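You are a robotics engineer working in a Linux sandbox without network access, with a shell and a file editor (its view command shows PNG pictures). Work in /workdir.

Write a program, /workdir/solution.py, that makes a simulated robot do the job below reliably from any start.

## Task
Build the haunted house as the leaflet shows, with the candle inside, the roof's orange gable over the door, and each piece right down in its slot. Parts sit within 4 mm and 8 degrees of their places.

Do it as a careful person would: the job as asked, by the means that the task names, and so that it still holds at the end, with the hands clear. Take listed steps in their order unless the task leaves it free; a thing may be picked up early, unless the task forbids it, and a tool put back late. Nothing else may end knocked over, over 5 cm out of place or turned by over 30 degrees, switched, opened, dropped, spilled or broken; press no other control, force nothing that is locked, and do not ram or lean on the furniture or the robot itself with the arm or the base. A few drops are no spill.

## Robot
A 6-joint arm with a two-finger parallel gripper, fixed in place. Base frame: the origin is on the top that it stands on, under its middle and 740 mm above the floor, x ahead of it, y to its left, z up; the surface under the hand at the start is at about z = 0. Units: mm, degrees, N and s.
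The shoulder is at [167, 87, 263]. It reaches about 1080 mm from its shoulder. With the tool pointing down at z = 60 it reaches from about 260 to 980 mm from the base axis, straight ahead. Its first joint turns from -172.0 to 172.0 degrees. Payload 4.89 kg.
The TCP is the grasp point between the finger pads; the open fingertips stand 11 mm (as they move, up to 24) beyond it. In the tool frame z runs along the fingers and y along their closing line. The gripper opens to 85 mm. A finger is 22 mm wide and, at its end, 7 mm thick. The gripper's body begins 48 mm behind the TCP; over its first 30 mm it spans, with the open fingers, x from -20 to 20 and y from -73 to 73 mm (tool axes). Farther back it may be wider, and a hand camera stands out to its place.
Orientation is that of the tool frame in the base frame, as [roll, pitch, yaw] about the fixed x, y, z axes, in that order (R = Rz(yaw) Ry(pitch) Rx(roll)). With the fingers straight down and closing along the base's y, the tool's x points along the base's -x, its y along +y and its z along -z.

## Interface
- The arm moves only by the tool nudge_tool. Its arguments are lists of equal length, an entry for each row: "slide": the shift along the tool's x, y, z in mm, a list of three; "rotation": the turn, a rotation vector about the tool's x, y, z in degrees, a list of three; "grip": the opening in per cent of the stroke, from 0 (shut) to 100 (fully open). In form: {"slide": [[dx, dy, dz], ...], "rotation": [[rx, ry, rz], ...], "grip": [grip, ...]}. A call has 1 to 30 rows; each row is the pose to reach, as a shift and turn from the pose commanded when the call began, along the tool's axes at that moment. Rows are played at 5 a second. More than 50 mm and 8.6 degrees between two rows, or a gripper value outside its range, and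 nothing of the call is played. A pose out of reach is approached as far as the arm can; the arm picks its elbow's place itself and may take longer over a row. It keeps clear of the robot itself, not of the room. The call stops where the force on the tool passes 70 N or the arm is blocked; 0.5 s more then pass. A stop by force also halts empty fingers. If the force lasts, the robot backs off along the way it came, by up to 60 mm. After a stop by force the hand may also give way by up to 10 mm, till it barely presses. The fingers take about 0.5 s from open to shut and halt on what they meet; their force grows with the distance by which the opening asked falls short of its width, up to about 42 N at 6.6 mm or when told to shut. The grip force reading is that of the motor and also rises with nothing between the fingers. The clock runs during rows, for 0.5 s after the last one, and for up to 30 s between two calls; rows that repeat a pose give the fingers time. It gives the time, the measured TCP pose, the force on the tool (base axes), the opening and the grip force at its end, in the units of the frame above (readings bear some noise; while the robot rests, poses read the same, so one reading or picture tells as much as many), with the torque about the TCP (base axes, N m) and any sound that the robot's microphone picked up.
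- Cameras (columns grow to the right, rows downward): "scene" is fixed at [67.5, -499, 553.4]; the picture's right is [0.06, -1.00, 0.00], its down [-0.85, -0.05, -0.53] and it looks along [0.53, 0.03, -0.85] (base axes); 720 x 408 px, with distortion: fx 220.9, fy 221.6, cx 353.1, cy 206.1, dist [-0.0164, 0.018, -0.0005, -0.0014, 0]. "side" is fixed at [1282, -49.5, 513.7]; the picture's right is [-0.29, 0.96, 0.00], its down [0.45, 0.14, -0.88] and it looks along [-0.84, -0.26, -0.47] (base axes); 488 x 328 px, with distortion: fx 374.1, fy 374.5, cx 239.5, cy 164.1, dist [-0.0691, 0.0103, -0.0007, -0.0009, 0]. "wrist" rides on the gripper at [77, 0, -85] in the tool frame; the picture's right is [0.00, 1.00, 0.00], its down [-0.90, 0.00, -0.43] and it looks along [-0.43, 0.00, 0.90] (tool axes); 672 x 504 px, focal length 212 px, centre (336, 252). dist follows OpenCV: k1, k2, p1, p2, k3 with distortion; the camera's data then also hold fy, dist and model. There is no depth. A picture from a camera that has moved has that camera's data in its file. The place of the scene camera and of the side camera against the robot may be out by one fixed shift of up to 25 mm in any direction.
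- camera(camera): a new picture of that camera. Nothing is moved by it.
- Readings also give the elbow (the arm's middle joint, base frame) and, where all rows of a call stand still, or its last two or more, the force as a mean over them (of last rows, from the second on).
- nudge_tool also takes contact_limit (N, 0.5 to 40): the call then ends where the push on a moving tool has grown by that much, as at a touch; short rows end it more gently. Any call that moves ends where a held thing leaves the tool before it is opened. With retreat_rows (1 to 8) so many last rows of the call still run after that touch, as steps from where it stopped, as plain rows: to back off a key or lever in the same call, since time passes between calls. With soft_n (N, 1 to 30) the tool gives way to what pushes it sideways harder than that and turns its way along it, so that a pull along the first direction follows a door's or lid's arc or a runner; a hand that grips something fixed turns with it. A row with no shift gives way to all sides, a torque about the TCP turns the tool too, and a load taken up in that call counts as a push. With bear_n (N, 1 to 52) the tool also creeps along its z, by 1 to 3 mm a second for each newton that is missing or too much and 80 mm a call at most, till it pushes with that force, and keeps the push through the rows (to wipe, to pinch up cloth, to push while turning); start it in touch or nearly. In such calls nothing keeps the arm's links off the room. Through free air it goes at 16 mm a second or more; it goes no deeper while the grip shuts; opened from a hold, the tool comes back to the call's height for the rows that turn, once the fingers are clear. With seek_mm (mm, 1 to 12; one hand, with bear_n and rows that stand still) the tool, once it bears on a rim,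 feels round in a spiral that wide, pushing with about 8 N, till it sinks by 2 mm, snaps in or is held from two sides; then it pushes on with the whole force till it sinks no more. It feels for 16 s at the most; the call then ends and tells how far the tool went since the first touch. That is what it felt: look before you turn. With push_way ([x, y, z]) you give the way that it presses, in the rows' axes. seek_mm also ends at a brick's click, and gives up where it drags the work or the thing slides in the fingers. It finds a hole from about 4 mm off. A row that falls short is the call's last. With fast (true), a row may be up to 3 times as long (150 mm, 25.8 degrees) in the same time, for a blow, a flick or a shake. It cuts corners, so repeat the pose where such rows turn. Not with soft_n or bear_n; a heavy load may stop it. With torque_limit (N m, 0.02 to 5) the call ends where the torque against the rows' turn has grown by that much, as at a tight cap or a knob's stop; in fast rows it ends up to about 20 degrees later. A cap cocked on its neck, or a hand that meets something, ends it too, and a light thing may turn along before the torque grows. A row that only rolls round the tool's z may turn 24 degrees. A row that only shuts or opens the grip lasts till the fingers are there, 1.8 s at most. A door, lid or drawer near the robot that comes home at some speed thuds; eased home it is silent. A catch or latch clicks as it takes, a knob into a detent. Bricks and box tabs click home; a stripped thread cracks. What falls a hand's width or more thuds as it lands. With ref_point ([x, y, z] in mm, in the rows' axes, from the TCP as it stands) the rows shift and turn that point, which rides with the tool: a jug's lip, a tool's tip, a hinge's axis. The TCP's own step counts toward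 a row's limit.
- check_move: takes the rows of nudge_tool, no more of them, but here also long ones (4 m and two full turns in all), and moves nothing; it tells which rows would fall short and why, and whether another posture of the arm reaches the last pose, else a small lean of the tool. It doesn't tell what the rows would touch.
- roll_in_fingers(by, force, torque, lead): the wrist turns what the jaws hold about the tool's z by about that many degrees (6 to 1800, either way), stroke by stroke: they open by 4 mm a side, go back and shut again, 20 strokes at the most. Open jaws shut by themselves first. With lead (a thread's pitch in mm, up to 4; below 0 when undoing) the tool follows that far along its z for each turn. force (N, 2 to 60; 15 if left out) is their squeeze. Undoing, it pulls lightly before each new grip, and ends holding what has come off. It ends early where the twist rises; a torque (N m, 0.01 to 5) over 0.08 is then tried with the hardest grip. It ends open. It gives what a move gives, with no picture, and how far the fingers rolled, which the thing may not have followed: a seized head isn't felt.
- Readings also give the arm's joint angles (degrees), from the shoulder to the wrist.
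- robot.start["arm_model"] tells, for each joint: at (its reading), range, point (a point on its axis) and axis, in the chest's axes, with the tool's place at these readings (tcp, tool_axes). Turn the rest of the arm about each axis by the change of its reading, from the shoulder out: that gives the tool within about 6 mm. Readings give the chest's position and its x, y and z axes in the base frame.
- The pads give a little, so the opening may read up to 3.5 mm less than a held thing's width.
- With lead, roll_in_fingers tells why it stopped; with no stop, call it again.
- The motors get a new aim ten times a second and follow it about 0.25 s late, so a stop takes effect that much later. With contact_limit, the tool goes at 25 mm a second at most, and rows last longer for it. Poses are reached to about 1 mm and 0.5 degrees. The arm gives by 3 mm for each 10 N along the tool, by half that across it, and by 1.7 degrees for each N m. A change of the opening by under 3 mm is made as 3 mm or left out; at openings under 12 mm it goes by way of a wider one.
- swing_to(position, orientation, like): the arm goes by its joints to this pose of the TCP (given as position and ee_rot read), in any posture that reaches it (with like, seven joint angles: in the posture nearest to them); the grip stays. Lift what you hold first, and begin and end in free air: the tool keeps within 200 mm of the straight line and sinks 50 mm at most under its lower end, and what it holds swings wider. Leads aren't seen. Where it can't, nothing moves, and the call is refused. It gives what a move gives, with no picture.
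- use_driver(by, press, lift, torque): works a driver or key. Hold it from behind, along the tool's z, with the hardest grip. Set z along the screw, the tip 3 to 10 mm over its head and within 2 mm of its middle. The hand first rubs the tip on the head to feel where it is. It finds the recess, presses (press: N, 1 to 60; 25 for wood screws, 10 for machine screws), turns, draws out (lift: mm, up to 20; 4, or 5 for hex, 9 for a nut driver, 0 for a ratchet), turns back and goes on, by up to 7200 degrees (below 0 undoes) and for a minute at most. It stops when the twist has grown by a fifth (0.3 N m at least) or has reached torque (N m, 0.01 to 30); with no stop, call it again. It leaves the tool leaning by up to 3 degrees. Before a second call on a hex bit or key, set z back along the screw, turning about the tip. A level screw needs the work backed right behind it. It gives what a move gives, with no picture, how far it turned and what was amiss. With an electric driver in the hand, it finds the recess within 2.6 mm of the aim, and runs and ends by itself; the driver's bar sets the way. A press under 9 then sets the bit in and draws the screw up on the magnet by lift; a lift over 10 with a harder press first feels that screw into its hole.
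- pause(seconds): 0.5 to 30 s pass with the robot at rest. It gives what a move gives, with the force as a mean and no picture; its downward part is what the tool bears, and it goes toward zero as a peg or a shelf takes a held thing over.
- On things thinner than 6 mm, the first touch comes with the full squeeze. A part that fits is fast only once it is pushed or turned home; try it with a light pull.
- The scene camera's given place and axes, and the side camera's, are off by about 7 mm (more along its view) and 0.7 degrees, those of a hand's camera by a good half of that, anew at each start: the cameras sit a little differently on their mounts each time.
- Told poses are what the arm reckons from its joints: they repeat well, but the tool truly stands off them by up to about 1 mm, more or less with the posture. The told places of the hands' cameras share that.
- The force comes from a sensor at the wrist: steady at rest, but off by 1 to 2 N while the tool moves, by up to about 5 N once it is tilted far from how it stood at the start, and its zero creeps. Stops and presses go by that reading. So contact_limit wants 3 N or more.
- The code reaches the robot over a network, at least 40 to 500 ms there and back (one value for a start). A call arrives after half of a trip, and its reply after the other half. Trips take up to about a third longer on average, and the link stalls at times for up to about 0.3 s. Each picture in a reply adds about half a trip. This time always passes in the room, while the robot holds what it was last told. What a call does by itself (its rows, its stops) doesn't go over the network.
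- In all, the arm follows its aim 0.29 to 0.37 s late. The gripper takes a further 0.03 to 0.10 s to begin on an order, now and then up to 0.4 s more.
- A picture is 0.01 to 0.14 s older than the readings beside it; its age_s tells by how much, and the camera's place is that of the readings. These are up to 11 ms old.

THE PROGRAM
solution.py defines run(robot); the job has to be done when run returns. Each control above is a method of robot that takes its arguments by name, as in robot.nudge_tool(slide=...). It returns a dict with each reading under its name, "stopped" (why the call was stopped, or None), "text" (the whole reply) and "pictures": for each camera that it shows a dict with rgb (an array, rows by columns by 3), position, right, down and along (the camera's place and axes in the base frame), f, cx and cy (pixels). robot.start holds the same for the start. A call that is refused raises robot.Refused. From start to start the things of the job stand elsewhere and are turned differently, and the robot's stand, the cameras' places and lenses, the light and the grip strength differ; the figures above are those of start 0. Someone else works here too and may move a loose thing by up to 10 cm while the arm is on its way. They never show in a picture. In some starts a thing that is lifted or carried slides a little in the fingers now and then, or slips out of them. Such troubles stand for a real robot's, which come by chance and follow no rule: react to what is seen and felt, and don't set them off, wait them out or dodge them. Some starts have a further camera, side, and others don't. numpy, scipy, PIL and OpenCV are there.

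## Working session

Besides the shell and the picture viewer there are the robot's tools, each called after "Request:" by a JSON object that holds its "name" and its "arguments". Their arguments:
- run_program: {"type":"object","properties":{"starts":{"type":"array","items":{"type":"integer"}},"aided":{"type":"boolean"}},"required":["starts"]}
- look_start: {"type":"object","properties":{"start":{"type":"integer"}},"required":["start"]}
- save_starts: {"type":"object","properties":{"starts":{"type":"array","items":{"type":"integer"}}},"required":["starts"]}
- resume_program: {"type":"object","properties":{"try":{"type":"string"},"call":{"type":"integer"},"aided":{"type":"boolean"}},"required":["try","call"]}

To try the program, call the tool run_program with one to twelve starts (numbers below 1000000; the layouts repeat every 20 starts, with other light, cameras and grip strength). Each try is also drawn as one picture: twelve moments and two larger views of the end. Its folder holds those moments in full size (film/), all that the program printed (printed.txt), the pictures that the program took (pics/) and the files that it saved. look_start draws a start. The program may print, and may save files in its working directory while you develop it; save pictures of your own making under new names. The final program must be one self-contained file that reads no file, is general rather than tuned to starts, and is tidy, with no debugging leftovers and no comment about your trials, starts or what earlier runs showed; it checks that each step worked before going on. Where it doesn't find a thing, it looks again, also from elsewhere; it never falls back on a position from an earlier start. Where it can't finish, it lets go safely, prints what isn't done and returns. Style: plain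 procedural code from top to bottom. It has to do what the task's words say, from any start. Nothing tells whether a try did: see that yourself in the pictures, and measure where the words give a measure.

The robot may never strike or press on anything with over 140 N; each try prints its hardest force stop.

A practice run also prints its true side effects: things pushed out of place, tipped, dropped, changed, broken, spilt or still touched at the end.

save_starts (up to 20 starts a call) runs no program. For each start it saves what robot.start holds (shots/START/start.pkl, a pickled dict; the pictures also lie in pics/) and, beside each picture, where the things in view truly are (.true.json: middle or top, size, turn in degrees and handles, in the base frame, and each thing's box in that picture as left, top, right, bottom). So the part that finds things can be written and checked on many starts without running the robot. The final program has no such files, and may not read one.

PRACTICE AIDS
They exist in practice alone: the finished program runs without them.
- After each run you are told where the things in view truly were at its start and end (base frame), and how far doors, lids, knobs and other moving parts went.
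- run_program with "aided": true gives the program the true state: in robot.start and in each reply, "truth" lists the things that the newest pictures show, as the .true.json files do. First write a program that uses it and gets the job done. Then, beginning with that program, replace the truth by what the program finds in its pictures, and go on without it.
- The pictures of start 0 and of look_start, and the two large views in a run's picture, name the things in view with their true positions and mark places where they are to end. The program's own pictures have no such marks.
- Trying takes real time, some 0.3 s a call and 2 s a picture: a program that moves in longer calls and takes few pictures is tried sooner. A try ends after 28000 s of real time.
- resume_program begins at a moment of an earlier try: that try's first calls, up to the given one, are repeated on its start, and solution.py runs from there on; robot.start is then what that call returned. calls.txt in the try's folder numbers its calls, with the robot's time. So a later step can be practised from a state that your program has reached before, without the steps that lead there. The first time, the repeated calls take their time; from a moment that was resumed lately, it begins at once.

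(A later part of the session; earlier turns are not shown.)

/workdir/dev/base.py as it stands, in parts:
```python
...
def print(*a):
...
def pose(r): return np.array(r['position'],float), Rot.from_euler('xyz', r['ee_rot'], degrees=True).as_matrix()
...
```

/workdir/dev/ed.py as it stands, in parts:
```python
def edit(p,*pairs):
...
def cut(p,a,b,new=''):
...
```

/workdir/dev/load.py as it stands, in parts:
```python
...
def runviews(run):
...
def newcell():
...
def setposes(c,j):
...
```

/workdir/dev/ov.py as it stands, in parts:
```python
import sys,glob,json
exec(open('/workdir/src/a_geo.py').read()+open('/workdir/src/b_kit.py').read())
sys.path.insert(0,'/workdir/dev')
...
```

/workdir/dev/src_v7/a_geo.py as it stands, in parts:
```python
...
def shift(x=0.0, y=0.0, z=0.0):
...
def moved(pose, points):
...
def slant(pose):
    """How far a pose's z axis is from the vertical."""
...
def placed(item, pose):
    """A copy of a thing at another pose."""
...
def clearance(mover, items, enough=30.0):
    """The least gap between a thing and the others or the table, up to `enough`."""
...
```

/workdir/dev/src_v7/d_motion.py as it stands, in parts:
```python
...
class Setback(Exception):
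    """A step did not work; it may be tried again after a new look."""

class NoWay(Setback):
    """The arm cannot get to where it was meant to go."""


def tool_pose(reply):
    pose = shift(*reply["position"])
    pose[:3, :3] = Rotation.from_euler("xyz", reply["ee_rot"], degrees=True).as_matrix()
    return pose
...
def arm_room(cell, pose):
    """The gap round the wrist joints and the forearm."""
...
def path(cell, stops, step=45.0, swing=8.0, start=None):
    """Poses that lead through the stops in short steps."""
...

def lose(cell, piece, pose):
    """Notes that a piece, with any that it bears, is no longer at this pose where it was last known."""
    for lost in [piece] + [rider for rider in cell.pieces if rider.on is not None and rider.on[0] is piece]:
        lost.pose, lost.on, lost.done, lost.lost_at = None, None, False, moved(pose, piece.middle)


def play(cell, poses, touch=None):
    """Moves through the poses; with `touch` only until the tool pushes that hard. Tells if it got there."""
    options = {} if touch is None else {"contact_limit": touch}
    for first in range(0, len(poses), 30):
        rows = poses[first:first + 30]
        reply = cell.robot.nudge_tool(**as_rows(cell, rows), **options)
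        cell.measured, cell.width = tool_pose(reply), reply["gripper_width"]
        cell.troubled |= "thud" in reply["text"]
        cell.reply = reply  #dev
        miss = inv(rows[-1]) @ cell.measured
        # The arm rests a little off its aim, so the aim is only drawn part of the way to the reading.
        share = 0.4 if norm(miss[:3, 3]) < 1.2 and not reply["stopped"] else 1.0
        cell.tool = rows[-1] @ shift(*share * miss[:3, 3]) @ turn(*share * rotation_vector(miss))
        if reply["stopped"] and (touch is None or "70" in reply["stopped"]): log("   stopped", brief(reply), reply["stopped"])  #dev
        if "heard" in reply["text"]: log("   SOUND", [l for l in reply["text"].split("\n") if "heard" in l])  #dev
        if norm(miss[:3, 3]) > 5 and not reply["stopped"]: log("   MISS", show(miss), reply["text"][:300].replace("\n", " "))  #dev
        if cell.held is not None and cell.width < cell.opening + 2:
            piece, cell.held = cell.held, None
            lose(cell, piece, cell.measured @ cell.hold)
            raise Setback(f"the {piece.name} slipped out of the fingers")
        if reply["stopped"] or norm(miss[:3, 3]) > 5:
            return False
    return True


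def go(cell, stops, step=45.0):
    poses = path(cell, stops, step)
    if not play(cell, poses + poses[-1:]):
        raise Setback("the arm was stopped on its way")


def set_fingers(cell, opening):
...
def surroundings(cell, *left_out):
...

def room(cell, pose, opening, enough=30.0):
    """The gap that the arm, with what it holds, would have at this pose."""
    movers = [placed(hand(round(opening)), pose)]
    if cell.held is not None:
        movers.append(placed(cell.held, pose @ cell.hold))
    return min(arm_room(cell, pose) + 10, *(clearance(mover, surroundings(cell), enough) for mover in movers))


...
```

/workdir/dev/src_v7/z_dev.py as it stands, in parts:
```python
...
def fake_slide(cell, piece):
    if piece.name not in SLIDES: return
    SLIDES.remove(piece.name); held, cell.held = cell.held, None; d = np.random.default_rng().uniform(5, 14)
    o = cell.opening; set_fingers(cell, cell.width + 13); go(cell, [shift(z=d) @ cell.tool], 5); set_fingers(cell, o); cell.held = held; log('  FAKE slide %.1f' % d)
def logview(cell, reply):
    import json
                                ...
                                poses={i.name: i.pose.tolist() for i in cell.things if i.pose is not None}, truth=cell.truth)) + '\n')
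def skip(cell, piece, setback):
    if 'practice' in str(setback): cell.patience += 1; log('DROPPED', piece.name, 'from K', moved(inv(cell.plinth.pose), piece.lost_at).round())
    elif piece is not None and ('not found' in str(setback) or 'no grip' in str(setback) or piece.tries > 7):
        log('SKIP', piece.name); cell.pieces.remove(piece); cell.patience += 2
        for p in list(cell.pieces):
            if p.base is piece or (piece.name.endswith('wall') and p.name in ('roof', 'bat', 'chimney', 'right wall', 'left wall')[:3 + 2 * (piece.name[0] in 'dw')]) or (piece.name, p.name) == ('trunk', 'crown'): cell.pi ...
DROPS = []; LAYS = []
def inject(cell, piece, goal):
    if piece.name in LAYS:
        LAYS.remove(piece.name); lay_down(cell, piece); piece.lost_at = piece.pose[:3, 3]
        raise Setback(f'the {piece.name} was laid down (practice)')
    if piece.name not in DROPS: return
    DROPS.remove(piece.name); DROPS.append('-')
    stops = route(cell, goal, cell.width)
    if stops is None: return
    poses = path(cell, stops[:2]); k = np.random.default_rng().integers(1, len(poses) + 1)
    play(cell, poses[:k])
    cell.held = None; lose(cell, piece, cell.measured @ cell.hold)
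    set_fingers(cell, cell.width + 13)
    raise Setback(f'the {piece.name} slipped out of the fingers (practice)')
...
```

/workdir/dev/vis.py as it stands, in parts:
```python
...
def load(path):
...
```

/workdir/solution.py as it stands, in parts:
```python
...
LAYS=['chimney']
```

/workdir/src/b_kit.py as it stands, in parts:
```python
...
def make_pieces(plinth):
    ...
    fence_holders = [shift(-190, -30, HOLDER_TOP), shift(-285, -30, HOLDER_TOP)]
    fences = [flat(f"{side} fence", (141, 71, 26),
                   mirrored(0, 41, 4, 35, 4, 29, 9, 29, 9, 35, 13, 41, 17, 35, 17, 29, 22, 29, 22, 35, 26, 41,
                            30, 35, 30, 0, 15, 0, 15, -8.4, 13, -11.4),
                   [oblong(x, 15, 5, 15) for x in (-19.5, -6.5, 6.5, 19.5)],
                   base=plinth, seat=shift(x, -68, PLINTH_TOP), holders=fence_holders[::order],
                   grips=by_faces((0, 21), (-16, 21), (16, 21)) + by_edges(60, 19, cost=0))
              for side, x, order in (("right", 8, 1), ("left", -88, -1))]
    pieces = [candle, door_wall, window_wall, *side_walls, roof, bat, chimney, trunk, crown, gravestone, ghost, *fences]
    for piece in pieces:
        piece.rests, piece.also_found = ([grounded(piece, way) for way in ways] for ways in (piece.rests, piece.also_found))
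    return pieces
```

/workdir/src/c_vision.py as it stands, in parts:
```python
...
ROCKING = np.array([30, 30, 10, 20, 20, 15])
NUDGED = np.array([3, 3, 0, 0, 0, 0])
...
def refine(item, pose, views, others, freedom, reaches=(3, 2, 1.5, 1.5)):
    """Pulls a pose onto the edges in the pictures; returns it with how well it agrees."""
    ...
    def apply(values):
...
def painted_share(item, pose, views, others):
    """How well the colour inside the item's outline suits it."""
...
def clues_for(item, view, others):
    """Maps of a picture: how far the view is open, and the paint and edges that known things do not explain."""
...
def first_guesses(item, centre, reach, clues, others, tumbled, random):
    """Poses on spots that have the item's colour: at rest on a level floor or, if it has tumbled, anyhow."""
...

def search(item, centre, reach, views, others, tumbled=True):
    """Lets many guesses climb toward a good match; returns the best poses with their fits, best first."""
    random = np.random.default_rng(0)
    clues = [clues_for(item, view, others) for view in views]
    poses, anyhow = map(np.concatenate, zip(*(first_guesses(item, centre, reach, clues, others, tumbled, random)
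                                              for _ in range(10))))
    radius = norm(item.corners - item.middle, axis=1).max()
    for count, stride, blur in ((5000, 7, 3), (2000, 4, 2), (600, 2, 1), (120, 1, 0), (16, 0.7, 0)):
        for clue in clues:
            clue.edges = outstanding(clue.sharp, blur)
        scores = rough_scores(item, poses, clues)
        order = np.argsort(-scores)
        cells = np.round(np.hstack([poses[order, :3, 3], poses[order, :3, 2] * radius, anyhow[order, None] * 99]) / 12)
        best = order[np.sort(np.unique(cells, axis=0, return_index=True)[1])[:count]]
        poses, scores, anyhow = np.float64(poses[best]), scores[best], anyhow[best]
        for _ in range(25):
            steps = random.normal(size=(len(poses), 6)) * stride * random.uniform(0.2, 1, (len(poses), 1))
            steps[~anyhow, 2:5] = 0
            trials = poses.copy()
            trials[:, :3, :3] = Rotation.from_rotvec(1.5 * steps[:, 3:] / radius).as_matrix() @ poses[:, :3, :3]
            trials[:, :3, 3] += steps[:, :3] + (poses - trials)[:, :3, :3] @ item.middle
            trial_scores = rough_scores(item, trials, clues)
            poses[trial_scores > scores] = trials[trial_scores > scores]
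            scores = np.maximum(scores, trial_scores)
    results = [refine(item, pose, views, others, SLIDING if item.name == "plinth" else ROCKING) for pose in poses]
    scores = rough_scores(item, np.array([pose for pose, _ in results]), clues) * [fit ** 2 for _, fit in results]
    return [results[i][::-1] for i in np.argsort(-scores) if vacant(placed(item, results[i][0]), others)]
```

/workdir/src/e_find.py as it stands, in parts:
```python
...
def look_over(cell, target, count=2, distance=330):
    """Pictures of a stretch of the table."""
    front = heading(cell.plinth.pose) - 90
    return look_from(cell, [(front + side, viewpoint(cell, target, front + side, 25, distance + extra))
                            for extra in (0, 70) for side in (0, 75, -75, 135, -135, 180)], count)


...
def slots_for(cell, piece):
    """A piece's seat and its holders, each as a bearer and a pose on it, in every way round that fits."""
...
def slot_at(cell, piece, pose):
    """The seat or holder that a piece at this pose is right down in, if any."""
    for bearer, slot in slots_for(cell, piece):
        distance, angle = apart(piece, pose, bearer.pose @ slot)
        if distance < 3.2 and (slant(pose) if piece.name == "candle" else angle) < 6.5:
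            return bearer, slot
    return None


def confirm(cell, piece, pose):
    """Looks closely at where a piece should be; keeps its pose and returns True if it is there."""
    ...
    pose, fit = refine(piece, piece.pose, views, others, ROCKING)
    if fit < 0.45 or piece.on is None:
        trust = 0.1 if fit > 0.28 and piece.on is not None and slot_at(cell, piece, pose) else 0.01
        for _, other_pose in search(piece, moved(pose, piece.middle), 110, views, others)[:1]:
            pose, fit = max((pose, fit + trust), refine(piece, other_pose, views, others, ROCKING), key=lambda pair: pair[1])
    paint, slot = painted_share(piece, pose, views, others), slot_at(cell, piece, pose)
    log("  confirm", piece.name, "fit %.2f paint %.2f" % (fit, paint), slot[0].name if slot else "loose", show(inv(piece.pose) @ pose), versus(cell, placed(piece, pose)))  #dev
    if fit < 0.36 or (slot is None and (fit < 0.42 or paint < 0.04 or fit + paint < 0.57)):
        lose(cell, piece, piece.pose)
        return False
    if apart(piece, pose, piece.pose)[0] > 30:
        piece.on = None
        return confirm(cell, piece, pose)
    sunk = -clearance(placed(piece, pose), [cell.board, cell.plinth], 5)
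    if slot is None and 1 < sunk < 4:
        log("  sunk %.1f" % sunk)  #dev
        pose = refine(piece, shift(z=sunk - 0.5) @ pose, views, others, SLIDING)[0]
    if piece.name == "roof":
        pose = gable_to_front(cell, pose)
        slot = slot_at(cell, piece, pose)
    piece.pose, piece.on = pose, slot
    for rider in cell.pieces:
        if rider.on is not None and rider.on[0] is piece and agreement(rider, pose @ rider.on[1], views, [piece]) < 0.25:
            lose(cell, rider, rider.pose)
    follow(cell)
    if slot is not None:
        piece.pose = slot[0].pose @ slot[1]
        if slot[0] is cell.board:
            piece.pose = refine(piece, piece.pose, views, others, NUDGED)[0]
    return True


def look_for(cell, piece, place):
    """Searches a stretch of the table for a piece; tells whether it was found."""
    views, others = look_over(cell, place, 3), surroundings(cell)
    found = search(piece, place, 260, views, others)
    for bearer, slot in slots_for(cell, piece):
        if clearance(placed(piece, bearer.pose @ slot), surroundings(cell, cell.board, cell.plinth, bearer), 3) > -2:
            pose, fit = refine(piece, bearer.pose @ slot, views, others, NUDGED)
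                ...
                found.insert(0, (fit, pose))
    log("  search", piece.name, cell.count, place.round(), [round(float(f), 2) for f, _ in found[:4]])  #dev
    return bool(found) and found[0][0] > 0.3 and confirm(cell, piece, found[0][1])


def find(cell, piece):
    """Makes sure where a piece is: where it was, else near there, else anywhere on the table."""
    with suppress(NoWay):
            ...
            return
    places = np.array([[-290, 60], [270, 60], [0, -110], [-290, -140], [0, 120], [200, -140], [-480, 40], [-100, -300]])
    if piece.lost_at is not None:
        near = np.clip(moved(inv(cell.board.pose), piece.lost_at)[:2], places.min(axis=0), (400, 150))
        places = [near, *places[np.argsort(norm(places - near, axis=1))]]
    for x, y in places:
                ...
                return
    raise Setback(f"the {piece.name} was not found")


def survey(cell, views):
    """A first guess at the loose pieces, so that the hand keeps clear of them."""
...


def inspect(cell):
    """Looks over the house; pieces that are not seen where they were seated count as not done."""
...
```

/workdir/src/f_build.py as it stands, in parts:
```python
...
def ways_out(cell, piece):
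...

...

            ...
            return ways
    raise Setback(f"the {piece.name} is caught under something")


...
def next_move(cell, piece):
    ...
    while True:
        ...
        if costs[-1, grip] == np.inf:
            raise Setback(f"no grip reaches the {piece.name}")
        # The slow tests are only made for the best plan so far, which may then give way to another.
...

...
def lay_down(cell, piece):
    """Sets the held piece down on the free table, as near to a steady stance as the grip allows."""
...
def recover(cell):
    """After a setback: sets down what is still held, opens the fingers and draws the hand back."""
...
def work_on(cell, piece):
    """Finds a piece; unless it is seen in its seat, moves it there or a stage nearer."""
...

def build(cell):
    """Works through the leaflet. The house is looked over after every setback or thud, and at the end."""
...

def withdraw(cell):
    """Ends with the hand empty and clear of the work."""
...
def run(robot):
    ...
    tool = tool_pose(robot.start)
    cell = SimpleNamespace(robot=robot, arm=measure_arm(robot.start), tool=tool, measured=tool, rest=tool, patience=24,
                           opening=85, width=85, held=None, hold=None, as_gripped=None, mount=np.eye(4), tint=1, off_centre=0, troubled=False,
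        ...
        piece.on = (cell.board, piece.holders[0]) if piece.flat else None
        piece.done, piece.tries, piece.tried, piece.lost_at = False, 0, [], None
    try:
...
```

View /workdir/pics/a.png

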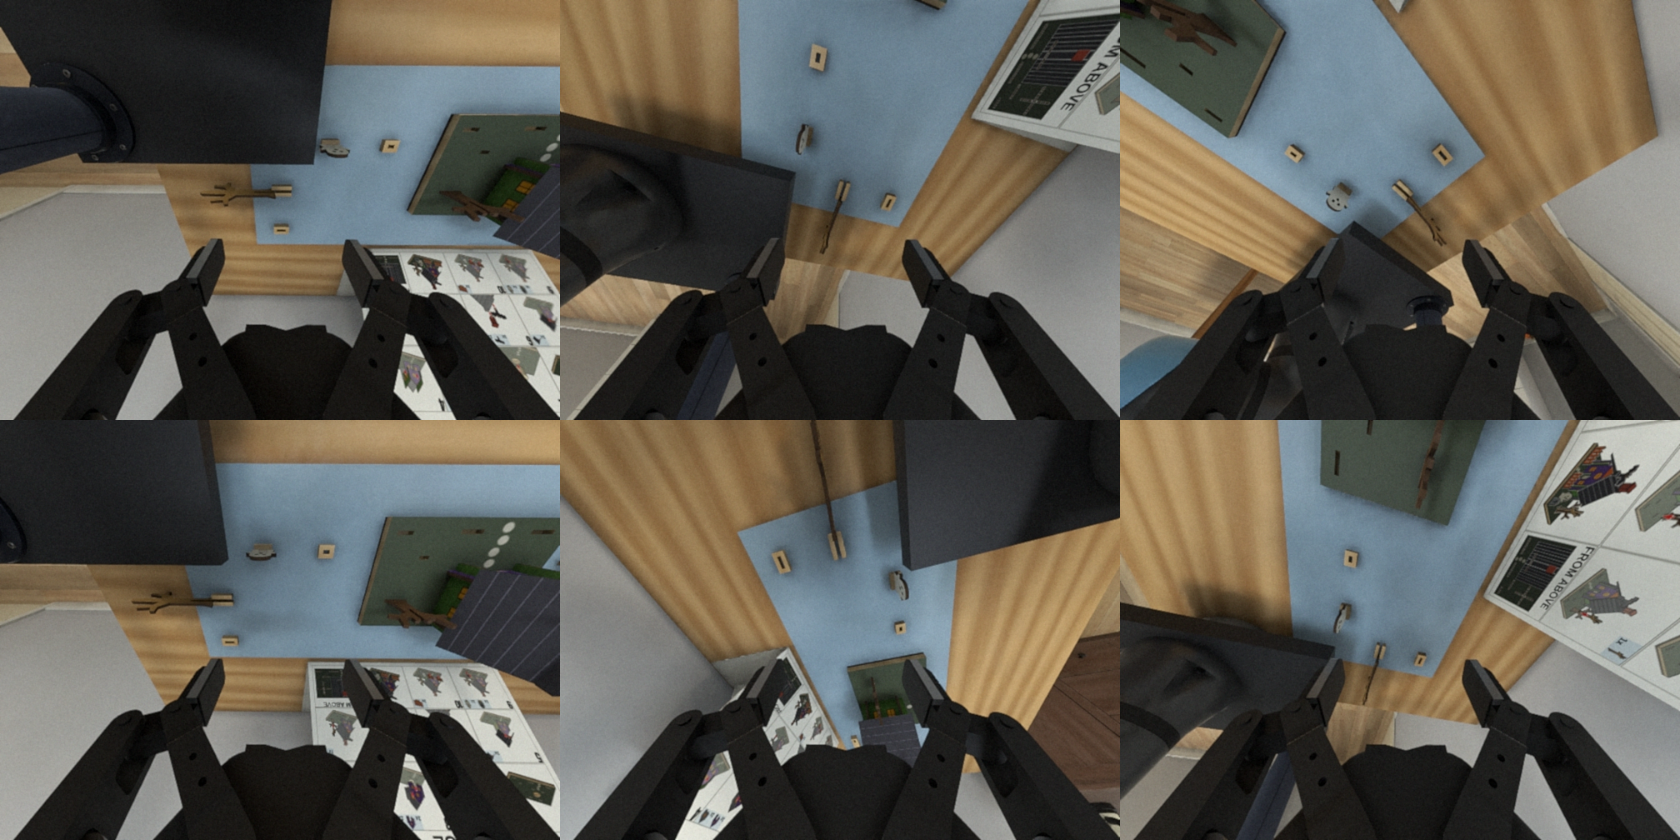

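```bash
cd /workdir; export OMP_NUM_THREADS=1 OPENBLAS_NUM_THREADS=1; cp -r src dev/src_v8; python - <<'E'
exec(open('dev/ed.py').read())
edit('c_vision.py',
('''def search(item, centre, reach, views, others, tumbled=True):
    """Lets many guesses climb toward a good match; returns the best poses with their fits, best first."""
    random = np.random.default_rng(0)
    clues = [clues_for(item, view, others) for view in views]
    poses, anyhow = map(np.concatenate, zip(*(first_guesses(item, centre, reach, clues, others, tumbled, random)
                                              for _ in range(10))))
    radius = norm(item.corners - item.middle, axis=1).max()
    for count, stride, blur in ((5000, 7, 3), (2000, 4, 2), (600, 2, 1), (120, 1, 0), (16, 0.7, 0)):
''','''def climb(item, poses, anyhow, clues, others, stages):
    """Lets many guesses climb toward a good match; returns the best poses with their fits, best first."""
    random, views = np.random.default_rng(0), [clue.view for clue in clues]
    radius = norm(item.corners - item.middle, axis=1).max()
    for count, stride, blur in ((5000, 7, 3), (2000, 4, 2), (600, 2, 1), (120, 1, 0), (16, 0.7, 0))[-stages:]:
'''))
open('src/c_vision.py','a').write('''

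def search(item, centre, reach, views, others, tumbled=True):
    """The best poses for a thing round this place, with their fits."""
    random, clues = np.random.default_rng(0), [clues_for(item, view, others) for view in views]
    batches = [first_guesses(item, centre, reach, clues, others, tumbled, random) for _ in range(10)]
    return climb(item, *map(np.concatenate, zip(*batches)), clues, others, 5)


def search_along(item, slots, views, others):
    """The best poses for a flat piece that has tipped over along one of these slots."""
    random, count = np.random.default_rng(0), 60000
    turns = Rotation.from_euler("yxz", random.uniform([-180, -5, -6], [180, 5, 6], (count, 3)), degrees=True)
    poses = np.tile(np.eye(4), (count, 1, 1))
    poses[:, :3, :3] = turns.as_matrix()
    poses[:, :3, 3] = random.uniform([-25, -1, -10], [25, 1, 12], (count, 3)) - turns.apply(random.choice(item.surface, count))
    poses = np.concatenate([slot @ poses for slot in slots])
    poses = poses[(poses[:, 2, :3] @ item.corners.T + poses[:, 2, 3:]).min(axis=1) > -4]
    return climb(item, poses, np.ones(len(poses), bool), [clues_for(item, view, others) for view in views], others, 3)
''')
E
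cat > dev/t29.py <<'E'
exec(open('/workdir/dev/load.py').read())
def log(*a): pass
V=runviews('033_start213');c=newcell();p=c.by['crown']
for n in (146,149,155):
    vs=[v for v in V if n-2<=v.j['n']<=n];setposes(c,vs[-1].j);views=[v.load() for v in vs];o=surroundings(c,p)
    for sl in ([c.board.pose@p.holders[0]],[c.plinth.pose@p.seat]):
        t=time.time();f=search_along(p,sl,views,o)
        print(n,round(time.time()-t),[(round(float(a),2),round(float(painted_share(p,b,views,o)),2),moved(b,p.middle).round(),round(slant(b))) for a,b in f[:4]])
E
python dev/t29.py
```

```text
146 5 [(0.62, 0.64, array([  42., -289.,   35.]), 81), (0.63, 0.64, array([  42., -289.,   35.]), 80), (0.63, 0.64, array([  42., -289.,   35.]), 80), (0.63, 0.64, array([  42., -289.,   35.]), 80)]
146 5 [(0.2, 0.01, array([ 418., -336.,   86.]), 6), (0.17, 0.04, array([ 415., -361.,   72.]), 48), (0.17, 0.06, array([ 412., -351.,   83.]), 38), (0.16, 0.09, array([ 410., -342.,   83.]), 52)]
149 5 [(0.65, 0.51, array([  42., -288.,   36.]), 80), (0.65, 0.51, array([  42., -288.,   36.]), 80), (0.46, 0.49, array([  39., -290.,   32.]), 82), (0.52, 0.41, array([  75., -291.,   31.]), 78)]
149 5 [(0.07, 0.07, array([ 418., -213.,   61.]), 83), (0.12, 0.05, array([ 410., -215.,   91.]), 44)]
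155 5 [(0.67, 0.78, array([  34., -290.,   29.]), 80), (0.59, 0.77, array([  45., -289.,   35.]), 77), (0.51, 0.78, array([  39., -290.,   30.]), 77), (0.48, 0.76, array([  64., -287.,   52.]), 83)]
155 5 []
```

```bash
cd /workdir; export OMP_NUM_THREADS=1 OPENBLAS_NUM_THREADS=1; python - <<'E'
exec(open('dev/ed.py').read())
edit('d_motion.py',
('''class NoWay(Setback):
    """The arm cannot get to where it was meant to go."""
''','''class NoWay(Setback):
    """The arm cannot get to where it was meant to go."""


class Stuck(Setback):
    """A piece cannot be seen or taken as things stand."""
'''),
('''            lose(cell, piece, cell.measured @ cell.hold)
''','''            piece.pose = cell.measured @ cell.hold
            lose(cell, piece)
'''),
('''    poses = path(cell, stops, step)
    if not play(cell, poses + poses[-1:]):
        raise''','''    """Moves through the stops; if something is in the way, steps back from it."""
    poses = [cell.tool, *path(cell, stops, step)]
    if not play(cell, poses[1:] + poses[-1:]):
        reached = np.argmin([norm(pose[:3, 3] - cell.tool[:3, 3]) for pose in poses])
        play(cell, path(cell, [poses[max(reached - 1, 0)]], 10))
        raise'''),
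('''    return min(arm_room(cell, pose) + 10, *(clearance(mover, surroundings(cell), enough) for mover in movers))
''','''    others = surroundings(cell) + [placed(piece, piece.likely) for piece in missing(cell)]
    return min(arm_room(cell, pose) + 10, *(clearance(mover, others, enough) for mover in movers))
'''),
('''def room(cell,''','''def missing(cell):
    return [piece for piece in cell.pieces if piece.pose is None and piece.likely is not None]


def room(cell,'''))
cut('d_motion.py','def lose(','def play(','''def lose(cell, piece):
    """Notes that a piece, with any that it bears, has gone from its pose; likeliest it has fallen straight down."""
    for rider in cell.pieces:
        if rider.on is not None and rider.on[0] is piece:
            lose(cell, rider)
    piece.likely, piece.pose, piece.on, piece.done = piece.pose, None, None, False
    while clearance(placed(piece, piece.likely), surroundings(cell), 3) > 2.5:
        piece.likely = shift(z=-3) @ piece.likely


''')
edit('e_find.py',
("        lose(cell, piece, piece.pose)\n","        lose(cell, piece)\n"),
("lose(cell, rider, rider.pose)","lose(cell, rider)"),
("for extra in (0, 70) for side in (0, 75","for extra in (0, 70, 140) for side in (0, 75"),
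('raise Setback(f"the {piece.name} was not found")','raise Stuck(f"the {piece.name} was not found")'),
('''    if piece.lost_at is not None:
        near = np.clip(moved(inv(cell.board.pose), piece.lost_at)[:2], places.min(axis=0), (400, 150))
''','''    if piece.likely is not None:
        near = np.clip(moved(inv(cell.board.pose) @ piece.likely, piece.middle)[:2], places.min(axis=0), (400, 150))
'''))
cut('e_find.py','    for bearer, slot in slots_for(cell, piece):\n        if clearance(placed(piece, bearer.pose','    log("  search"','''    slots = [bearer.pose @ slot for bearer, slot in slots_for(cell, piece)
             if clearance(placed(piece, bearer.pose @ slot), surroundings(cell, cell.board, cell.plinth, bearer), 3) > -2]
    hunches = [refine(piece, slot, views, others, NUDGED)[::-1] for slot in slots]
    slots = [slot for slot in slots[::len(piece.alike)] if slant(slot) < 5 and norm(slot[:2, 3] - place[:2]) < 200]
    if piece.flat and slots:
        hunches += search_along(piece, slots, views, others)[:1]
    if piece.likely is not None:
        hunches.append(refine(piece, piece.likely, views, others, ROCKING, (8, 5, 3, 2, 1.5))[::-1])
    for fit, pose in hunches:
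        if fit > max(found[0][0] if found else 0, 0.45) and painted_share(piece, pose, views, others) > 0.3:
            found.insert(0, (fit, pose))
''')
edit('f_build.py',
('raise Setback(f"the {piece.name} is caught','raise Stuck(f"the {piece.name} is caught'),
('raise Setback(f"no grip reaches','raise Stuck(f"no grip reaches'),
("piece.done, piece.tries, piece.tried, piece.lost_at = False, 0, [], None","piece.done, piece.tries, piece.stuck, piece.tried, piece.likely = False, 0, 0, [], None"))
E
grep -n "lost_at\|lose(" src/*.py dev/sim.py | cut -c1-160
```

```text
src/d_motion.py:118:def lose(cell, piece):
src/d_motion.py:122:            lose(cell, rider)
src/d_motion.py:147:            lose(cell, piece)
src/e_find.py:181:        lose(cell, piece)
src/e_find.py:196:            lose(cell, rider)
src/z_dev.py:34:    if 'practice' in str(setback): cell.patience += 1; log('DROPPED', piece.name, 'from K', moved(inv(cell.plinth.pose), piece.lost_at).round())
src/z_dev.py:42:        LAYS.remove(piece.name); lay_down(cell, piece); piece.lost_at = piece.pose[:3, 3]
src/z_dev.py:50:    cell.held = None; lose(cell, piece, cell.measured @ cell.hold)
dev/sim.py:14:    for p in c.pieces: p.on,p.tried,p.lost_at=((c.board,p.holders[0]) if p.flat else None),[],None
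```

```bash
cd /workdir; export OMP_NUM_THREADS=1 OPENBLAS_NUM_THREADS=1; python - <<'E'
exec(open('dev/ed.py').read())
edit('d_motion.py',
('''            piece.pose = cell.measured @ cell.hold
            lose(cell, piece)
''','''            lose(cell, piece, cell.measured @ cell.hold)
'''),
('''def missing(cell):
    return [piece for piece in cell.pieces if piece.pose is None and piece.likely is not None]


''',''),
('for piece in missing(cell)]','for piece in cell.pieces if piece.likely is not None]'))
cut('d_motion.py','def lose(','def play(','''def lose(cell, piece, pose):
    """Notes that a piece, with any that it bears, has gone from this pose; likeliest it has fallen straight down."""
    for rider in cell.pieces:
        if rider.on is not None and rider.on[0] is piece:
            lose(cell, rider, rider.pose)
    piece.pose, piece.on, piece.done, piece.likely = None, None, False, pose
    while clearance(placed(piece, piece.likely), surroundings(cell), 3) > 2.5:
        piece.likely = shift(z=-3) @ piece.likely


''')
edit('e_find.py',
("        lose(cell, piece)\n",""),
("lose(cell, rider)","lose(cell, rider, rider.pose)"),
("    piece.pose, piece.on = pose, slot\n","    piece.pose, piece.on, piece.likely = pose, slot, None\n"))
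cut('e_find.py','def find(cell','def survey','''def hunt(cell, piece, stretches=None):
    """Searches so many stretches of the table for a piece, beginning where it is likeliest."""
    places = np.array([[-290, 60], [270, 60], [0, -110], [-290, -140], [0, 120], [200, -140], [-480, 40], [-100, -300]])
    if piece.likely is not None:
        near = np.clip(moved(inv(cell.board.pose) @ piece.likely, piece.middle)[:2], places.min(axis=0), (400, 150))
        places = [near, *places[np.argsort(norm(places - near, axis=1))]]
    for x, y in places[:stretches]:
        with suppress(NoWay):
            if look_for(cell, piece, moved(cell.board.pose, np.array([x, y, 0.0]))):
                return True
        piece.pose = piece.on = None
    return False


def find(cell, piece):
    """Makes sure where a piece is: where it was, else near there, else anywhere on the table."""
    if (last := piece.pose) is not None:
        with suppress(NoWay):
            if confirm(cell, piece, last):
                return
        lose(cell, piece, last)
    if not hunt(cell, piece):
        raise Stuck(f"the {piece.name} was not found")


''')
edit('b_kit.py',
('''    pieces = [candle, door_wall, window_wall, *side_walls, roof, bat, chimney, trunk, crown, gravestone, ghost, *fences]
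    for piece in pieces:
''','''    house = [candle, door_wall, window_wall, *side_walls, roof]
    pieces = [*house, bat, chimney, trunk, crown, gravestone, ghost, *fences]
    for i, piece in enumerate(pieces):
        piece.after = [trunk] if piece is crown else house[:i] if i < len(house) + 2 else []
'''))
cut('f_build.py','def build(cell)','def withdraw','''def take_stock(cell):
    """Frees the hand, looks for what has fallen, and then looks over the house."""
    recover(cell)
    for piece in cell.pieces:
        if piece.pose is None and piece.likely is not None:
            hunt(cell, piece, 1)
    inspect(cell)
    cell.troubled = False


def next_piece(cell):
    """The first piece that can go on now; one that has failed again and again waits till the others are away."""
    ready = [piece for piece in cell.pieces if not piece.done and all(earlier.done for earlier in piece.after)]
    return min(ready, key=lambda piece: piece.tries // 10, default=None)


def build(cell):
    """Works through the leaflet, taking stock after every setback or thud, and at the end."""
    inspected, setbacks = False, 0
    while setbacks < 25:
        piece = next_piece(cell)
        try:
            if cell.troubled or (piece is None and not inspected):
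                take_stock(cell)
                inspected = True
            elif piece is None or piece.tries >= 20:
                return
            else:
                log(piece.name.upper())  #dev
                inspected, piece.tries = False, piece.tries + 1
                work_on(cell, piece)
        except Setback as setback:
            print(f"Setback: {setback}.")
            log("SETBACK", setback)  #dev
            cell.troubled, setbacks = True, setbacks + 1
            setbacks -= "practice" in str(setback)  #dev
            if isinstance(setback, Stuck):
                piece.tries += 4


''')
edit('f_build.py',("piece.done, piece.tries, piece.stuck, piece.tried, piece.likely = False, 0, 0, [], None","piece.done, piece.tries, piece.tried, piece.likely = False, 0, [], None"),
(" rest=tool, patience=24,"," rest=tool,"))
cut('z_dev.py','def skip(','DROPS = []')
edit('z_dev.py',("lay_down(cell, piece); piece.lost_at = piece.pose[:3, 3]","lay_down(cell, piece)"),
("    cell.held = None; lose(cell, piece)" if 0 else "    set_fingers(cell, cell.width + 13)\n    raise","    log('DROPPED', piece.name, 'from K', moved(inv(cell.plinth.pose) @ cell.measured @ cell.hold, piece.middle).round())\n    set_fingers(cell, cell.width + 13)\n    raise"),
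("k = np.random.default_rng().integers(1, len(poses) + 1)","k = len(poses) if piece.name in LATE else np.random.default_rng().integers(1, len(poses) + 1)"),
("DROPS = []; LAYS = []","DROPS = []; LAYS = []; LATE = []"))
E
sed -i 's/p.on,p.tried,p.lost_at/p.on,p.tried,p.likely/' dev/sim.py
sed -n '/^def confirm/,/^def survey/p' src/e_find.py; python build.py dev "DROPS=['roof','right wall','crown','chimney']" "LATE=['roof']"
```

```text
def confirm(cell, piece, pose):
    """Looks closely at where a piece should be; keeps its pose and returns True if it is there."""
    piece.pose = pose
    views = look_at(cell, piece, pose)
    if piece.base.pose is not None and distance_to(piece.base, pose[None, :3, 3])[0] < 30:
        update(cell, piece.base, views)
    others = surroundings(cell, piece)
    pose, fit = refine(piece, piece.pose, views, others, ROCKING)
    if fit < 0.45 or piece.on is None:
        trust = 0.1 if fit > 0.28 and piece.on is not None and slot_at(cell, piece, pose) else 0.01
        for _, other_pose in search(piece, moved(pose, piece.middle), 110, views, others)[:1]:
            pose, fit = max((pose, fit + trust), refine(piece, other_pose, views, others, ROCKING), key=lambda pair: pair[1])
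    paint, slot = painted_share(piece, pose, views, others), slot_at(cell, piece, pose)
    log("  confirm", piece.name, "fit %.2f paint %.2f" % (fit, paint), slot[0].name if slot else "loose", show(inv(piece.pose) @ pose), versus(cell, placed(piece, pose)))  #dev
    if fit < 0.36 or (slot is None and (fit < 0.42 or paint < 0.04 or fit + paint < 0.57)):
        return False
    if apart(piece, pose, piece.pose)[0] > 30:
        piece.on = None
        return confirm(cell, piece, pose)
    sunk = -clearance(placed(piece, pose), [cell.board, cell.plinth], 5)
    if slot is None and 1 < sunk < 4:
        log("  sunk %.1f" % sunk)  #dev
        pose = refine(piece, shift(z=sunk - 0.5) @ pose, views, others, SLIDING)[0]
    if piece.name == "roof":
        pose = gable_to_front(cell, pose)
        slot = slot_at(cell, piece, pose)
    piece.pose, piece.on, piece.likely = pose, slot, None
    for rider in cell.pieces:
        if rider.on is not None and rider.on[0] is piece and agreement(rider, pose @ rider.on[1], views, [piece]) < 0.25:
            lose(cell, rider, rider.pose)
    follow(cell)
    if slot is not None:
        piece.pose = slot[0].pose @ slot[1]
        if slot[0] is cell.board:
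            piece.pose = refine(piece, piece.pose, views, others, NUDGED)[0]
    return True


def look_for(cell, piece, place):
    """Searches a stretch of the table for a piece; tells whether it was found."""
    views, others = look_over(cell, place, 3), surroundings(cell)
    found = search(piece, place, 260, views, others)
    slots = [bearer.pose @ slot for bearer, slot in slots_for(cell, piece)
             if clearance(placed(piece, bearer.pose @ slot), surroundings(cell, cell.board, cell.plinth, bearer), 3) > -2]
    hunches = [refine(piece, slot, views, others, NUDGED)[::-1] for slot in slots]
    slots = [slot for slot in slots[::len(piece.alike)] if slant(slot) < 5 and norm(slot[:2, 3] - place[:2]) < 200]
    if piece.flat and slots:
        hunches += search_along(piece, slots, views, others)[:1]
    if piece.likely is not None:
        hunches.append(refine(piece, piece.likely, views, others, ROCKING, (8, 5, 3, 2, 1.5))[::-1])
    for fit, pose in hunches:
        if fit > max(found[0][0] if found else 0, 0.45) and painted_share(piece, pose, views, others) > 0.3:
            found.insert(0, (fit, pose))
    log("  search", piece.name, cell.count, place.round(), [round(float(f), 2) for f, _ in found[:4]])  #dev
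    return bool(found) and found[0][0] > 0.3 and confirm(cell, piece, found[0][1])


def hunt(cell, piece, stretches=None):
    """Searches so many stretches of the table for a piece, beginning where it is likeliest."""
    places = np.array([[-290, 60], [270, 60], [0, -110], [-290, -140], [0, 120], [200, -140], [-480, 40], [-100, -300]])
    if piece.likely is not None:
        near = np.clip(moved(inv(cell.board.pose) @ piece.likely, piece.middle)[:2], places.min(axis=0), (400, 150))
        places = [near, *places[np.argsort(norm(places - near, axis=1))]]
    for x, y in places[:stretches]:
        with suppress(NoWay):
            if look_for(cell, piece, moved(cell.board.pose, np.array([x, y, 0.0]))):
                return True
        piece.pose = piece.on = None
    return False


def find(cell, piece):
    """Makes sure where a piece is: where it was, else near there, else anywhere on the table."""
    if (last := piece.pose) is not None:
        with suppress(NoWay):
            if confirm(cell, piece, last):
                return
        lose(cell, piece, last)
    if not hunt(cell, piece):
        raise Stuck(f"the {piece.name} was not found")


def survey(cell, views):
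1721 lines
```

Request:
{"name": "run_program", "arguments": {"starts": [205,222,223,226,232,234], "aided": true}}

```text
start 205: the program ran to its end; ended at 3143 s after 1751 calls; force stops 0; side effects: none; picture: runs/034_start205/film.png
truly, at the start (base frame, mm): house plinth middle [490.0, -304.0, 15.0], turned 180.0 degrees; door wall middle [705.0, -439.0, 80.0], turned 180.0 degrees; window wall middle [850.0, -439.0, 80.0], turned -180.0 degrees; side wall middle [705.0, -354.0, 45.0], turned 180.0 degrees; side wall middle [850.0, -354.0, 45.0], turned 180.0 degrees; flameless candle middle [614.0, -155.0, 30.0], turned 155.0 degrees; house roof middle [255.0, -409.0, 52.0], turned 180.0 degrees; chimney middle [931.0, -192.0, 23.0], turned -61.0 degrees; wooden bat middle [285.0, -264.0, 33.0], turned 180.0 degrees; tree trunk middle [115.0, -434.0, 55.0], turned 180.0 degrees; tree crown middle [115.0, -344.0, 68.0], turned -180.0 degrees; picket fence middle [680.0, -274.0, 33.0], turned 180.0 degrees; picket fence middle [775.0, -274.0, 33.0], turned 180.0 degrees; gravestone middle [865.0, -274.0, 33.0], turned 180.0 degrees; wooden ghost middle [190.0, -264.0, 40.0], turned 180.0 degrees; haunted house leaflet middle [490.0, -594.0, 133.0], turned -180.0 degrees
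truly, at the end (base frame, mm): house plinth middle [667.0, -442.0, 32.0], turned 179.0 degrees; door wall middle [510.0, -74.0, 3.0], turned 30.0 degrees; window wall middle [735.0, -487.0, 76.0], turned 152.0 degrees; side wall middle [782.0, -466.0, 49.0], turned -171.0 degrees; side wall middle [850.0, -348.0, 45.0], turned -180.0 degrees; flameless candle middle [706.0, -462.0, 60.0], turned -159.0 degrees; house roof middle [255.0, -407.0, 52.0], turned -180.0 degrees; chimney middle [931.0, -192.0, 23.0], turned -61.0 degrees; wooden bat middle [284.0, -261.0, 33.0], turned -180.0 degrees; tree trunk middle [115.0, -431.0, 55.0], turned 0.0 degrees; tree crown middle [115.0, -341.0, 68.0], turned -180.0 degrees; picket fence middle [680.0, -269.0, 33.0], turned -180.0 degrees; picket fence middle [775.0, -268.0, 33.0], turned -180.0 degrees; gravestone middle [864.0, -268.0, 33.0], turned -180.0 degrees; wooden ghost middle [189.0, -261.0, 40.0], turned 0.0 degrees; house board middle [490.0, -320.0, 9.0], turned -180.0 degrees
Setback: the right wall slipped out of the fingers (practice).
Setback: the plinth is not where it was.
Setback: the plinth is not where it was.
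Setback: the candle was not found.
Setback: the candle was not found.
Setback: the plinth is not where it was.
Setback: the plinth is not where it was.
Setback: the plinth is not where it was.
Setback: the plinth is not where it was.
Setback: the plinth is not where it was.
Setback: the plinth is not where it was.
Setback: the plinth is not where it was.
Setback: the plinth is not where it was.
Setback: the plinth is not where it was.
Setback: the plinth is not where it was.
Setback: the plinth is not where it was.
Setback: the plinth is not where it was.
Setback: the plinth is not where it was.
Setback: the plinth is not where it was.
Setback: the plinth is not where it was.
Setback: the plinth is not where it was.
Setback: the plinth is not where it was.
Setback: the plinth is not where it was.
Setback: the plinth is not where it was.
Setback: the plinth is not where it was.
Setback: the plinth is not where it was.
Not done: candle, door wall, window wall, right wall, left wall, roof, bat, chimney, trunk, crown, gravestone, ghost, right fence, left fence.

start 222: the program ran to its end; ended at 1595 s after 939 calls; force stops 0; side effects: none; picture: runs/034_start222/film.png
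truly, at the start (base frame, mm): house plinth middle [491.0, 61.0, 15.0], turned -135.0 degrees; door wall middle [738.0, 117.0, 80.0], turned -135.0 degrees; window wall middle [841.0, 220.0, 80.0], turned -135.0 degrees; side wall middle [678.0, 177.0, 45.0], turned -135.0 degrees; side wall middle [781.0, 280.0, 45.0], turned -135.0 degrees; flameless candle middle [536.0, 298.0, 32.0], turned -101.0 degrees; house roof middle [399.0, -180.0, 52.0], turned -135.0 degrees; chimney middle [748.0, 467.0, 11.0], turned -36.0 degrees; wooden bat middle [317.0, -56.0, 33.0], turned -135.0 degrees; tree trunk middle [317.0, -296.0, 55.0], turned -135.0 degrees; tree crown middle [254.0, -233.0, 68.0], turned -135.0 degrees; picket fence middle [604.0, 216.0, 33.0], turned -135.0 degrees; picket fence middle [671.0, 284.0, 33.0], turned -135.0 degrees; gravestone middle [735.0, 347.0, 33.0], turned -135.0 degrees; wooden ghost middle [250.0, -123.0, 40.0], turned -135.0 degrees; house board middle [505.0, 47.0, 9.0], turned -135.0 degrees
truly, at the end (base frame, mm): house plinth middle [492.0, 60.0, 15.0], turned -135.0 degrees; door wall middle [511.0, 98.0, 86.0], turned -135.0 degrees; window wall middle [565.0, 45.0, 86.0], turned -135.0 degrees; side wall middle [507.0, 41.0, 63.0], turned 135.0 degrees; side wall middle [568.0, 102.0, 63.0], turned 135.0 degrees; flameless candle middle [538.0, 71.0, 38.0], turned -113.0 degrees; house roof middle [539.0, 70.0, 130.0], turned -135.0 degrees; chimney middle [565.0, 45.0, 189.0], turned -135.0 degrees; wooden bat middle [511.0, 99.0, 191.0], turned -135.0 degrees; tree trunk middle [461.0, -21.0, 61.0], turned -135.0 degrees; tree crown middle [461.0, -21.0, 86.0], turned 135.0 degrees; picket fence middle [438.0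, 103.0, 39.0], turned 45.0 degrees; picket fence middle [506.0, 171.0, 39.0], turned -134.0 degrees; gravestone middle [375.0, 36.0, 39.0], turned -135.0 degrees; wooden ghost middle [426.0, 42.0, 46.0], turned -135.0 degrees; house board middle [505.0, 47.0, 9.0], turned -135.0 degrees
Setback: the right wall slipped out of the fingers (practice).
Setback: the roof slipped out of the fingers (practice).
Setback: the chimney slipped out of the fingers (practice).
Setback: the crown slipped out of the fingers (practice).
The house is built.

start 223: the program ran to its end; ended at 1214 s after 799 calls; force stops 0; side effects: none; picture: runs/034_start223/film.png
truly, at the start (base frame, mm): house plinth middle [440.0, -304.0, 15.0], turned 180.0 degrees; door wall middle [655.0, -439.0, 80.0], turned 180.0 degrees; window wall middle [800.0, -439.0, 80.0], turned -180.0 degrees; side wall middle [655.0, -354.0, 45.0], turned 180.0 degrees; side wall middle [800.0, -354.0, 45.0], turned 180.0 degrees; flameless candle middle [490.0, -183.0, 32.0], turned -155.0 degrees; house roof middle [205.0, -409.0, 52.0], turned 180.0 degrees; chimney middle [737.0, -124.0, 23.0], turned -116.0 degrees; wooden bat middle [235.0, -264.0, 33.0], turned 180.0 degrees; tree trunk middle [65.0, -434.0, 55.0], turned 180.0 degrees; tree crown middle [65.0, -344.0, 68.0], turned -180.0 degrees; picket fence middle [630.0, -274.0, 33.0], turned 180.0 degrees; picket fence middle [725.0, -274.0, 33.0], turned 180.0 degrees; gravestone middle [815.0, -274.0, 33.0], turned 180.0 degrees; wooden ghost middle [140.0, -264.0, 40.0], turned 180.0 degrees; haunted house leaflet middle [440.0, -594.0, 133.0], turned 180.0 degrees
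truly, at the end (base frame, mm): house plinth middle [440.0, -304.0, 15.0], turned -180.0 degrees; door wall middle [481.0, -291.0, 86.0], turned -180.0 degrees; window wall middle [480.0, -367.0, 86.0], turned 180.0 degrees; side wall middle [437.0, -329.0, 63.0], turned 90.0 degrees; side wall middle [523.0, -329.0, 63.0], turned 90.0 degrees; flameless candle middle [481.0, -329.0, 38.0], turned -155.0 degrees; house roof middle [480.0, -329.0, 130.0], turned 180.0 degrees; chimney middle [481.0, -365.0, 189.0], turned 179.0 degrees; wooden bat middle [481.0, -289.0, 191.0], turned -180.0 degrees; tree trunk middle [362.0, -339.0, 61.0], turned -180.0 degrees; tree crown middle [362.0, -339.0, 86.0], turned 89.0 degrees; picket fence middle [433.0, -236.0, 39.0], turned 0.0 degrees; picket fence middle [529.0, -236.0, 39.0], turned -180.0 degrees; gravestone middle [340.0, -238.0, 39.0], turned -180.0 degrees; wooden ghost middle [381.0, -270.0, 46.0], turned -180.0 degrees; house board middle [440.0, -324.0, 9.0], turned 180.0 degrees
Setback: the right wall slipped out of the fingers (practice).
Setback: the roof slipped out of the fingers (practice).
Setback: the chimney slipped out of the fingers (practice).
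Setback: the crown slipped out of the fingers (practice).
The house is built.

start 226: the program ran to its end; ended at 1437 s after 810 calls; force stops 0; side effects: none; picture: runs/034_start226/film.png
truly, at the start (base frame, mm): house plinth middle [490.0, -254.0, 15.0], turned 180.0 degrees; door wall middle [705.0, -389.0, 80.0], turned 180.0 degrees; window wall middle [850.0, -389.0, 80.0], turned 180.0 degrees; side wall middle [705.0, -304.0, 45.0], turned 180.0 degrees; side wall middle [850.0, -304.0, 45.0], turned 180.0 degrees; flameless candle middle [710.0, -98.0, 29.0], turned 41.0 degrees; house roof middle [255.0, -359.0, 52.0], turned 180.0 degrees; chimney middle [733.0, -192.0, 29.0], turned 35.0 degrees; wooden bat middle [285.0, -214.0, 33.0], turned 180.0 degrees; tree trunk middle [115.0, -384.0, 55.0], turned 180.0 degrees; tree crown middle [115.0, -294.0, 68.0], turned -180.0 degrees; picket fence middle [680.0, -224.0, 33.0], turned 180.0 degrees; picket fence middle [775.0, -224.0, 33.0], turned 180.0 degrees; gravestone middle [865.0, -224.0, 33.0], turned 180.0 degrees; wooden ghost middle [190.0, -214.0, 40.0], turned 180.0 degrees
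truly, at the end (base frame, mm): house plinth middle [490.0, -255.0, 15.0], turned -180.0 degrees; door wall middle [530.0, -242.0, 86.0], turned 180.0 degrees; window wall middle [530.0, -318.0, 86.0], turned -180.0 degrees; side wall middle [487.0, -280.0, 63.0], turned 90.0 degrees; side wall middle [573.0, -280.0, 63.0], turned 90.0 degrees; flameless candle middle [531.0, -280.0, 38.0], turned 29.0 degrees; house roof middle [530.0, -280.0, 130.0], turned 180.0 degrees; chimney middle [530.0, -316.0, 189.0], turned 0.0 degrees; wooden bat middle [530.0, -240.0, 191.0], turned 180.0 degrees; tree trunk middle [411.0, -290.0, 61.0], turned -180.0 degrees; tree crown middle [411.0, -289.0, 86.0], turned 90.0 degrees; picket fence middle [482.0, -187.0, 39.0], turned 0.0 degrees; picket fence middle [578.0, -187.0, 39.0], turned -180.0 degrees; gravestone middle [390.0, -189.0, 39.0], turned -180.0 degrees; wooden ghost middle [430.0, -221.0, 46.0], turned -180.0 degrees; house board middle [490.0, -274.0, 9.0], turned -180.0 degrees
Setback: the right wall slipped out of the fingers.
Setback: the roof slipped out of the fingers (practice).
Setback: the chimney slipped out of the fingers (practice).
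Setback: the crown slipped out of the fingers (practice).
The house is built.

start 232: the program ran to its end; ended at 1411 s after 889 calls; force stops 0; side effects: none; picture: runs/034_start232/film.png
truly, at the start (base frame, mm): house plinth middle [455.0, 25.0, 15.0], turned -135.0 degrees; door wall middle [703.0, 82.0, 80.0], turned -135.0 degrees; window wall middle [805.0, 184.0, 80.0], turned -135.0 degrees; side wall middle [643.0, 142.0, 45.0], turned -135.0 degrees; side wall middle [745.0, 245.0, 45.0], turned -135.0 degrees; flameless candle middle [439.0, 222.0, 30.0], turned 178.0 degrees; house roof middle [343.0, -224.0, 52.0], turned -45.0 degrees; chimney middle [632.0, 312.0, 29.0], turned 107.0 degrees; wooden bat middle [282.0, -91.0, 33.0], turned -135.0 degrees; tree trunk middle [282.0, -332.0, 55.0], turned -135.0 degrees; tree crown middle [218.0, -268.0, 68.0], turned -135.0 degrees; picket fence middle [569.0, 181.0, 33.0], turned -135.0 degrees; picket fence middle [636.0, 248.0, 33.0], turned -135.0 degrees; gravestone middle [699.0, 312.0, 33.0], turned -135.0 degrees; wooden ghost middle [215.0, -158.0, 40.0], turned -135.0 degrees; house board middle [470.0, 11.0, 9.0], turned -135.0 degrees
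truly, at the end (base frame, mm): house plinth middle [456.0, 25.0, 15.0], turned -135.0 degrees; door wall middle [475.0, 63.0, 86.0], turned -135.0 degrees; window wall middle [529.0, 8.0, 86.0], turned -135.0 degrees; side wall middle [471.0, 5.0, 63.0], turned 135.0 degrees; side wall middle [533.0, 66.0, 63.0], turned 135.0 degrees; flameless candle middle [502.0, 36.0, 38.0], turned -168.0 degrees; house roof middle [502.0, 36.0, 130.0], turned -135.0 degrees; chimney middle [527.0, 10.0, 189.0], turned -135.0 degrees; wooden bat middle [474.0, 64.0, 191.0], turned -135.0 degrees; tree trunk middle [425.0, -56.0, 61.0], turned -135.0 degrees; tree crown middle [426.0, -55.0, 86.0], turned 135.0 degrees; picket fence middle [403.0, 68.0, 39.0], turned 45.0 degrees; picket fence middle [471.0, 136.0, 39.0], turned -135.0 degrees; gravestone middle [339.0, 1.0, 39.0], turned -135.0 degrees; wooden ghost middle [390.0, 6.0, 46.0], turned -135.0 degrees; house board middle [470.0, 11.0, 9.0], turned -135.0 degrees
Setback: the candle is no longer where it was.
Setback: the right wall slipped out of the fingers (practice).
Setback: the roof slipped out of the fingers (practice).
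Setback: the chimney slipped out of the fingers (practice).
Setback: the crown slipped out of the fingers (practice).
The house is built.

start 234: the program ran to its end; ended at 1646 s after 926 calls; force stops 0; side effects: none; picture: runs/034_start234/film.png
truly, at the start (base frame, mm): house plinth middle [490.0, -254.0, 15.0], turned 180.0 degrees; door wall middle [705.0, -389.0, 80.0], turned 180.0 degrees; window wall middle [850.0, -389.0, 80.0], turned 180.0 degrees; side wall middle [705.0, -304.0, 45.0], turned 180.0 degrees; side wall middle [850.0, -304.0, 45.0], turned 180.0 degrees; flameless candle middle [713.0, -100.0, 29.0], turned -180.0 degrees; house roof middle [255.0, -359.0, 52.0], turned 180.0 degrees; chimney middle [867.0, -181.0, 29.0], turned 160.0 degrees; wooden bat middle [285.0, -214.0, 33.0], turned 180.0 degrees; tree trunk middle [115.0, -384.0, 55.0], turned 180.0 degrees; tree crown middle [115.0, -294.0, 68.0], turned -180.0 degrees; picket fence middle [680.0, -224.0, 33.0], turned 180.0 degrees; picket fence middle [775.0, -224.0, 33.0], turned 180.0 degrees; gravestone middle [865.0, -224.0, 33.0], turned 180.0 degrees; wooden ghost middle [190.0, -214.0, 40.0], turned 180.0 degrees; house board middle [490.0, -274.0, 9.0], turned 180.0 degrees
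truly, at the end (base frame, mm): house plinth middle [490.0, -254.0, 15.0], turned 180.0 degrees; door wall middle [530.0, -241.0, 86.0], turned 180.0 degrees; window wall middle [530.0, -317.0, 86.0], turned 180.0 degrees; side wall middle [487.0, -279.0, 63.0], turned -90.0 degrees; side wall middle [573.0, -280.0, 63.0], turned 90.0 degrees; flameless candle middle [530.0, -279.0, 38.0], turned 169.0 degrees; house roof middle [530.0, -279.0, 130.0], turned 180.0 degrees; chimney middle [530.0, -315.0, 189.0], turned 180.0 degrees; wooden bat middle [530.0, -239.0, 191.0], turned 180.0 degrees; tree trunk middle [411.0, -289.0, 61.0], turned 180.0 degrees; tree crown middle [411.0, -289.0, 86.0], turned 90.0 degrees; picket fence middle [482.0, -186.0, 39.0], turned 0.0 degrees; picket fence middle [578.0, -186.0, 39.0], turned 180.0 degrees; gravestone middle [390.0, -188.0, 39.0], turned -180.0 degrees; wooden ghost middle [430.0, -220.0, 46.0], turned -180.0 degrees; house board middle [490.0, -274.0, 9.0], turned 180.0 degrees
Setback: the right wall slipped out of the fingers (practice).
Setback: the right wall slipped out of the fingers.
Setback: the roof slipped out of the fingers (practice).
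Setback: the chimney slipped out of the fingers (practice).
Setback: the crown slipped out of the fingers (practice).
The house is built.
```

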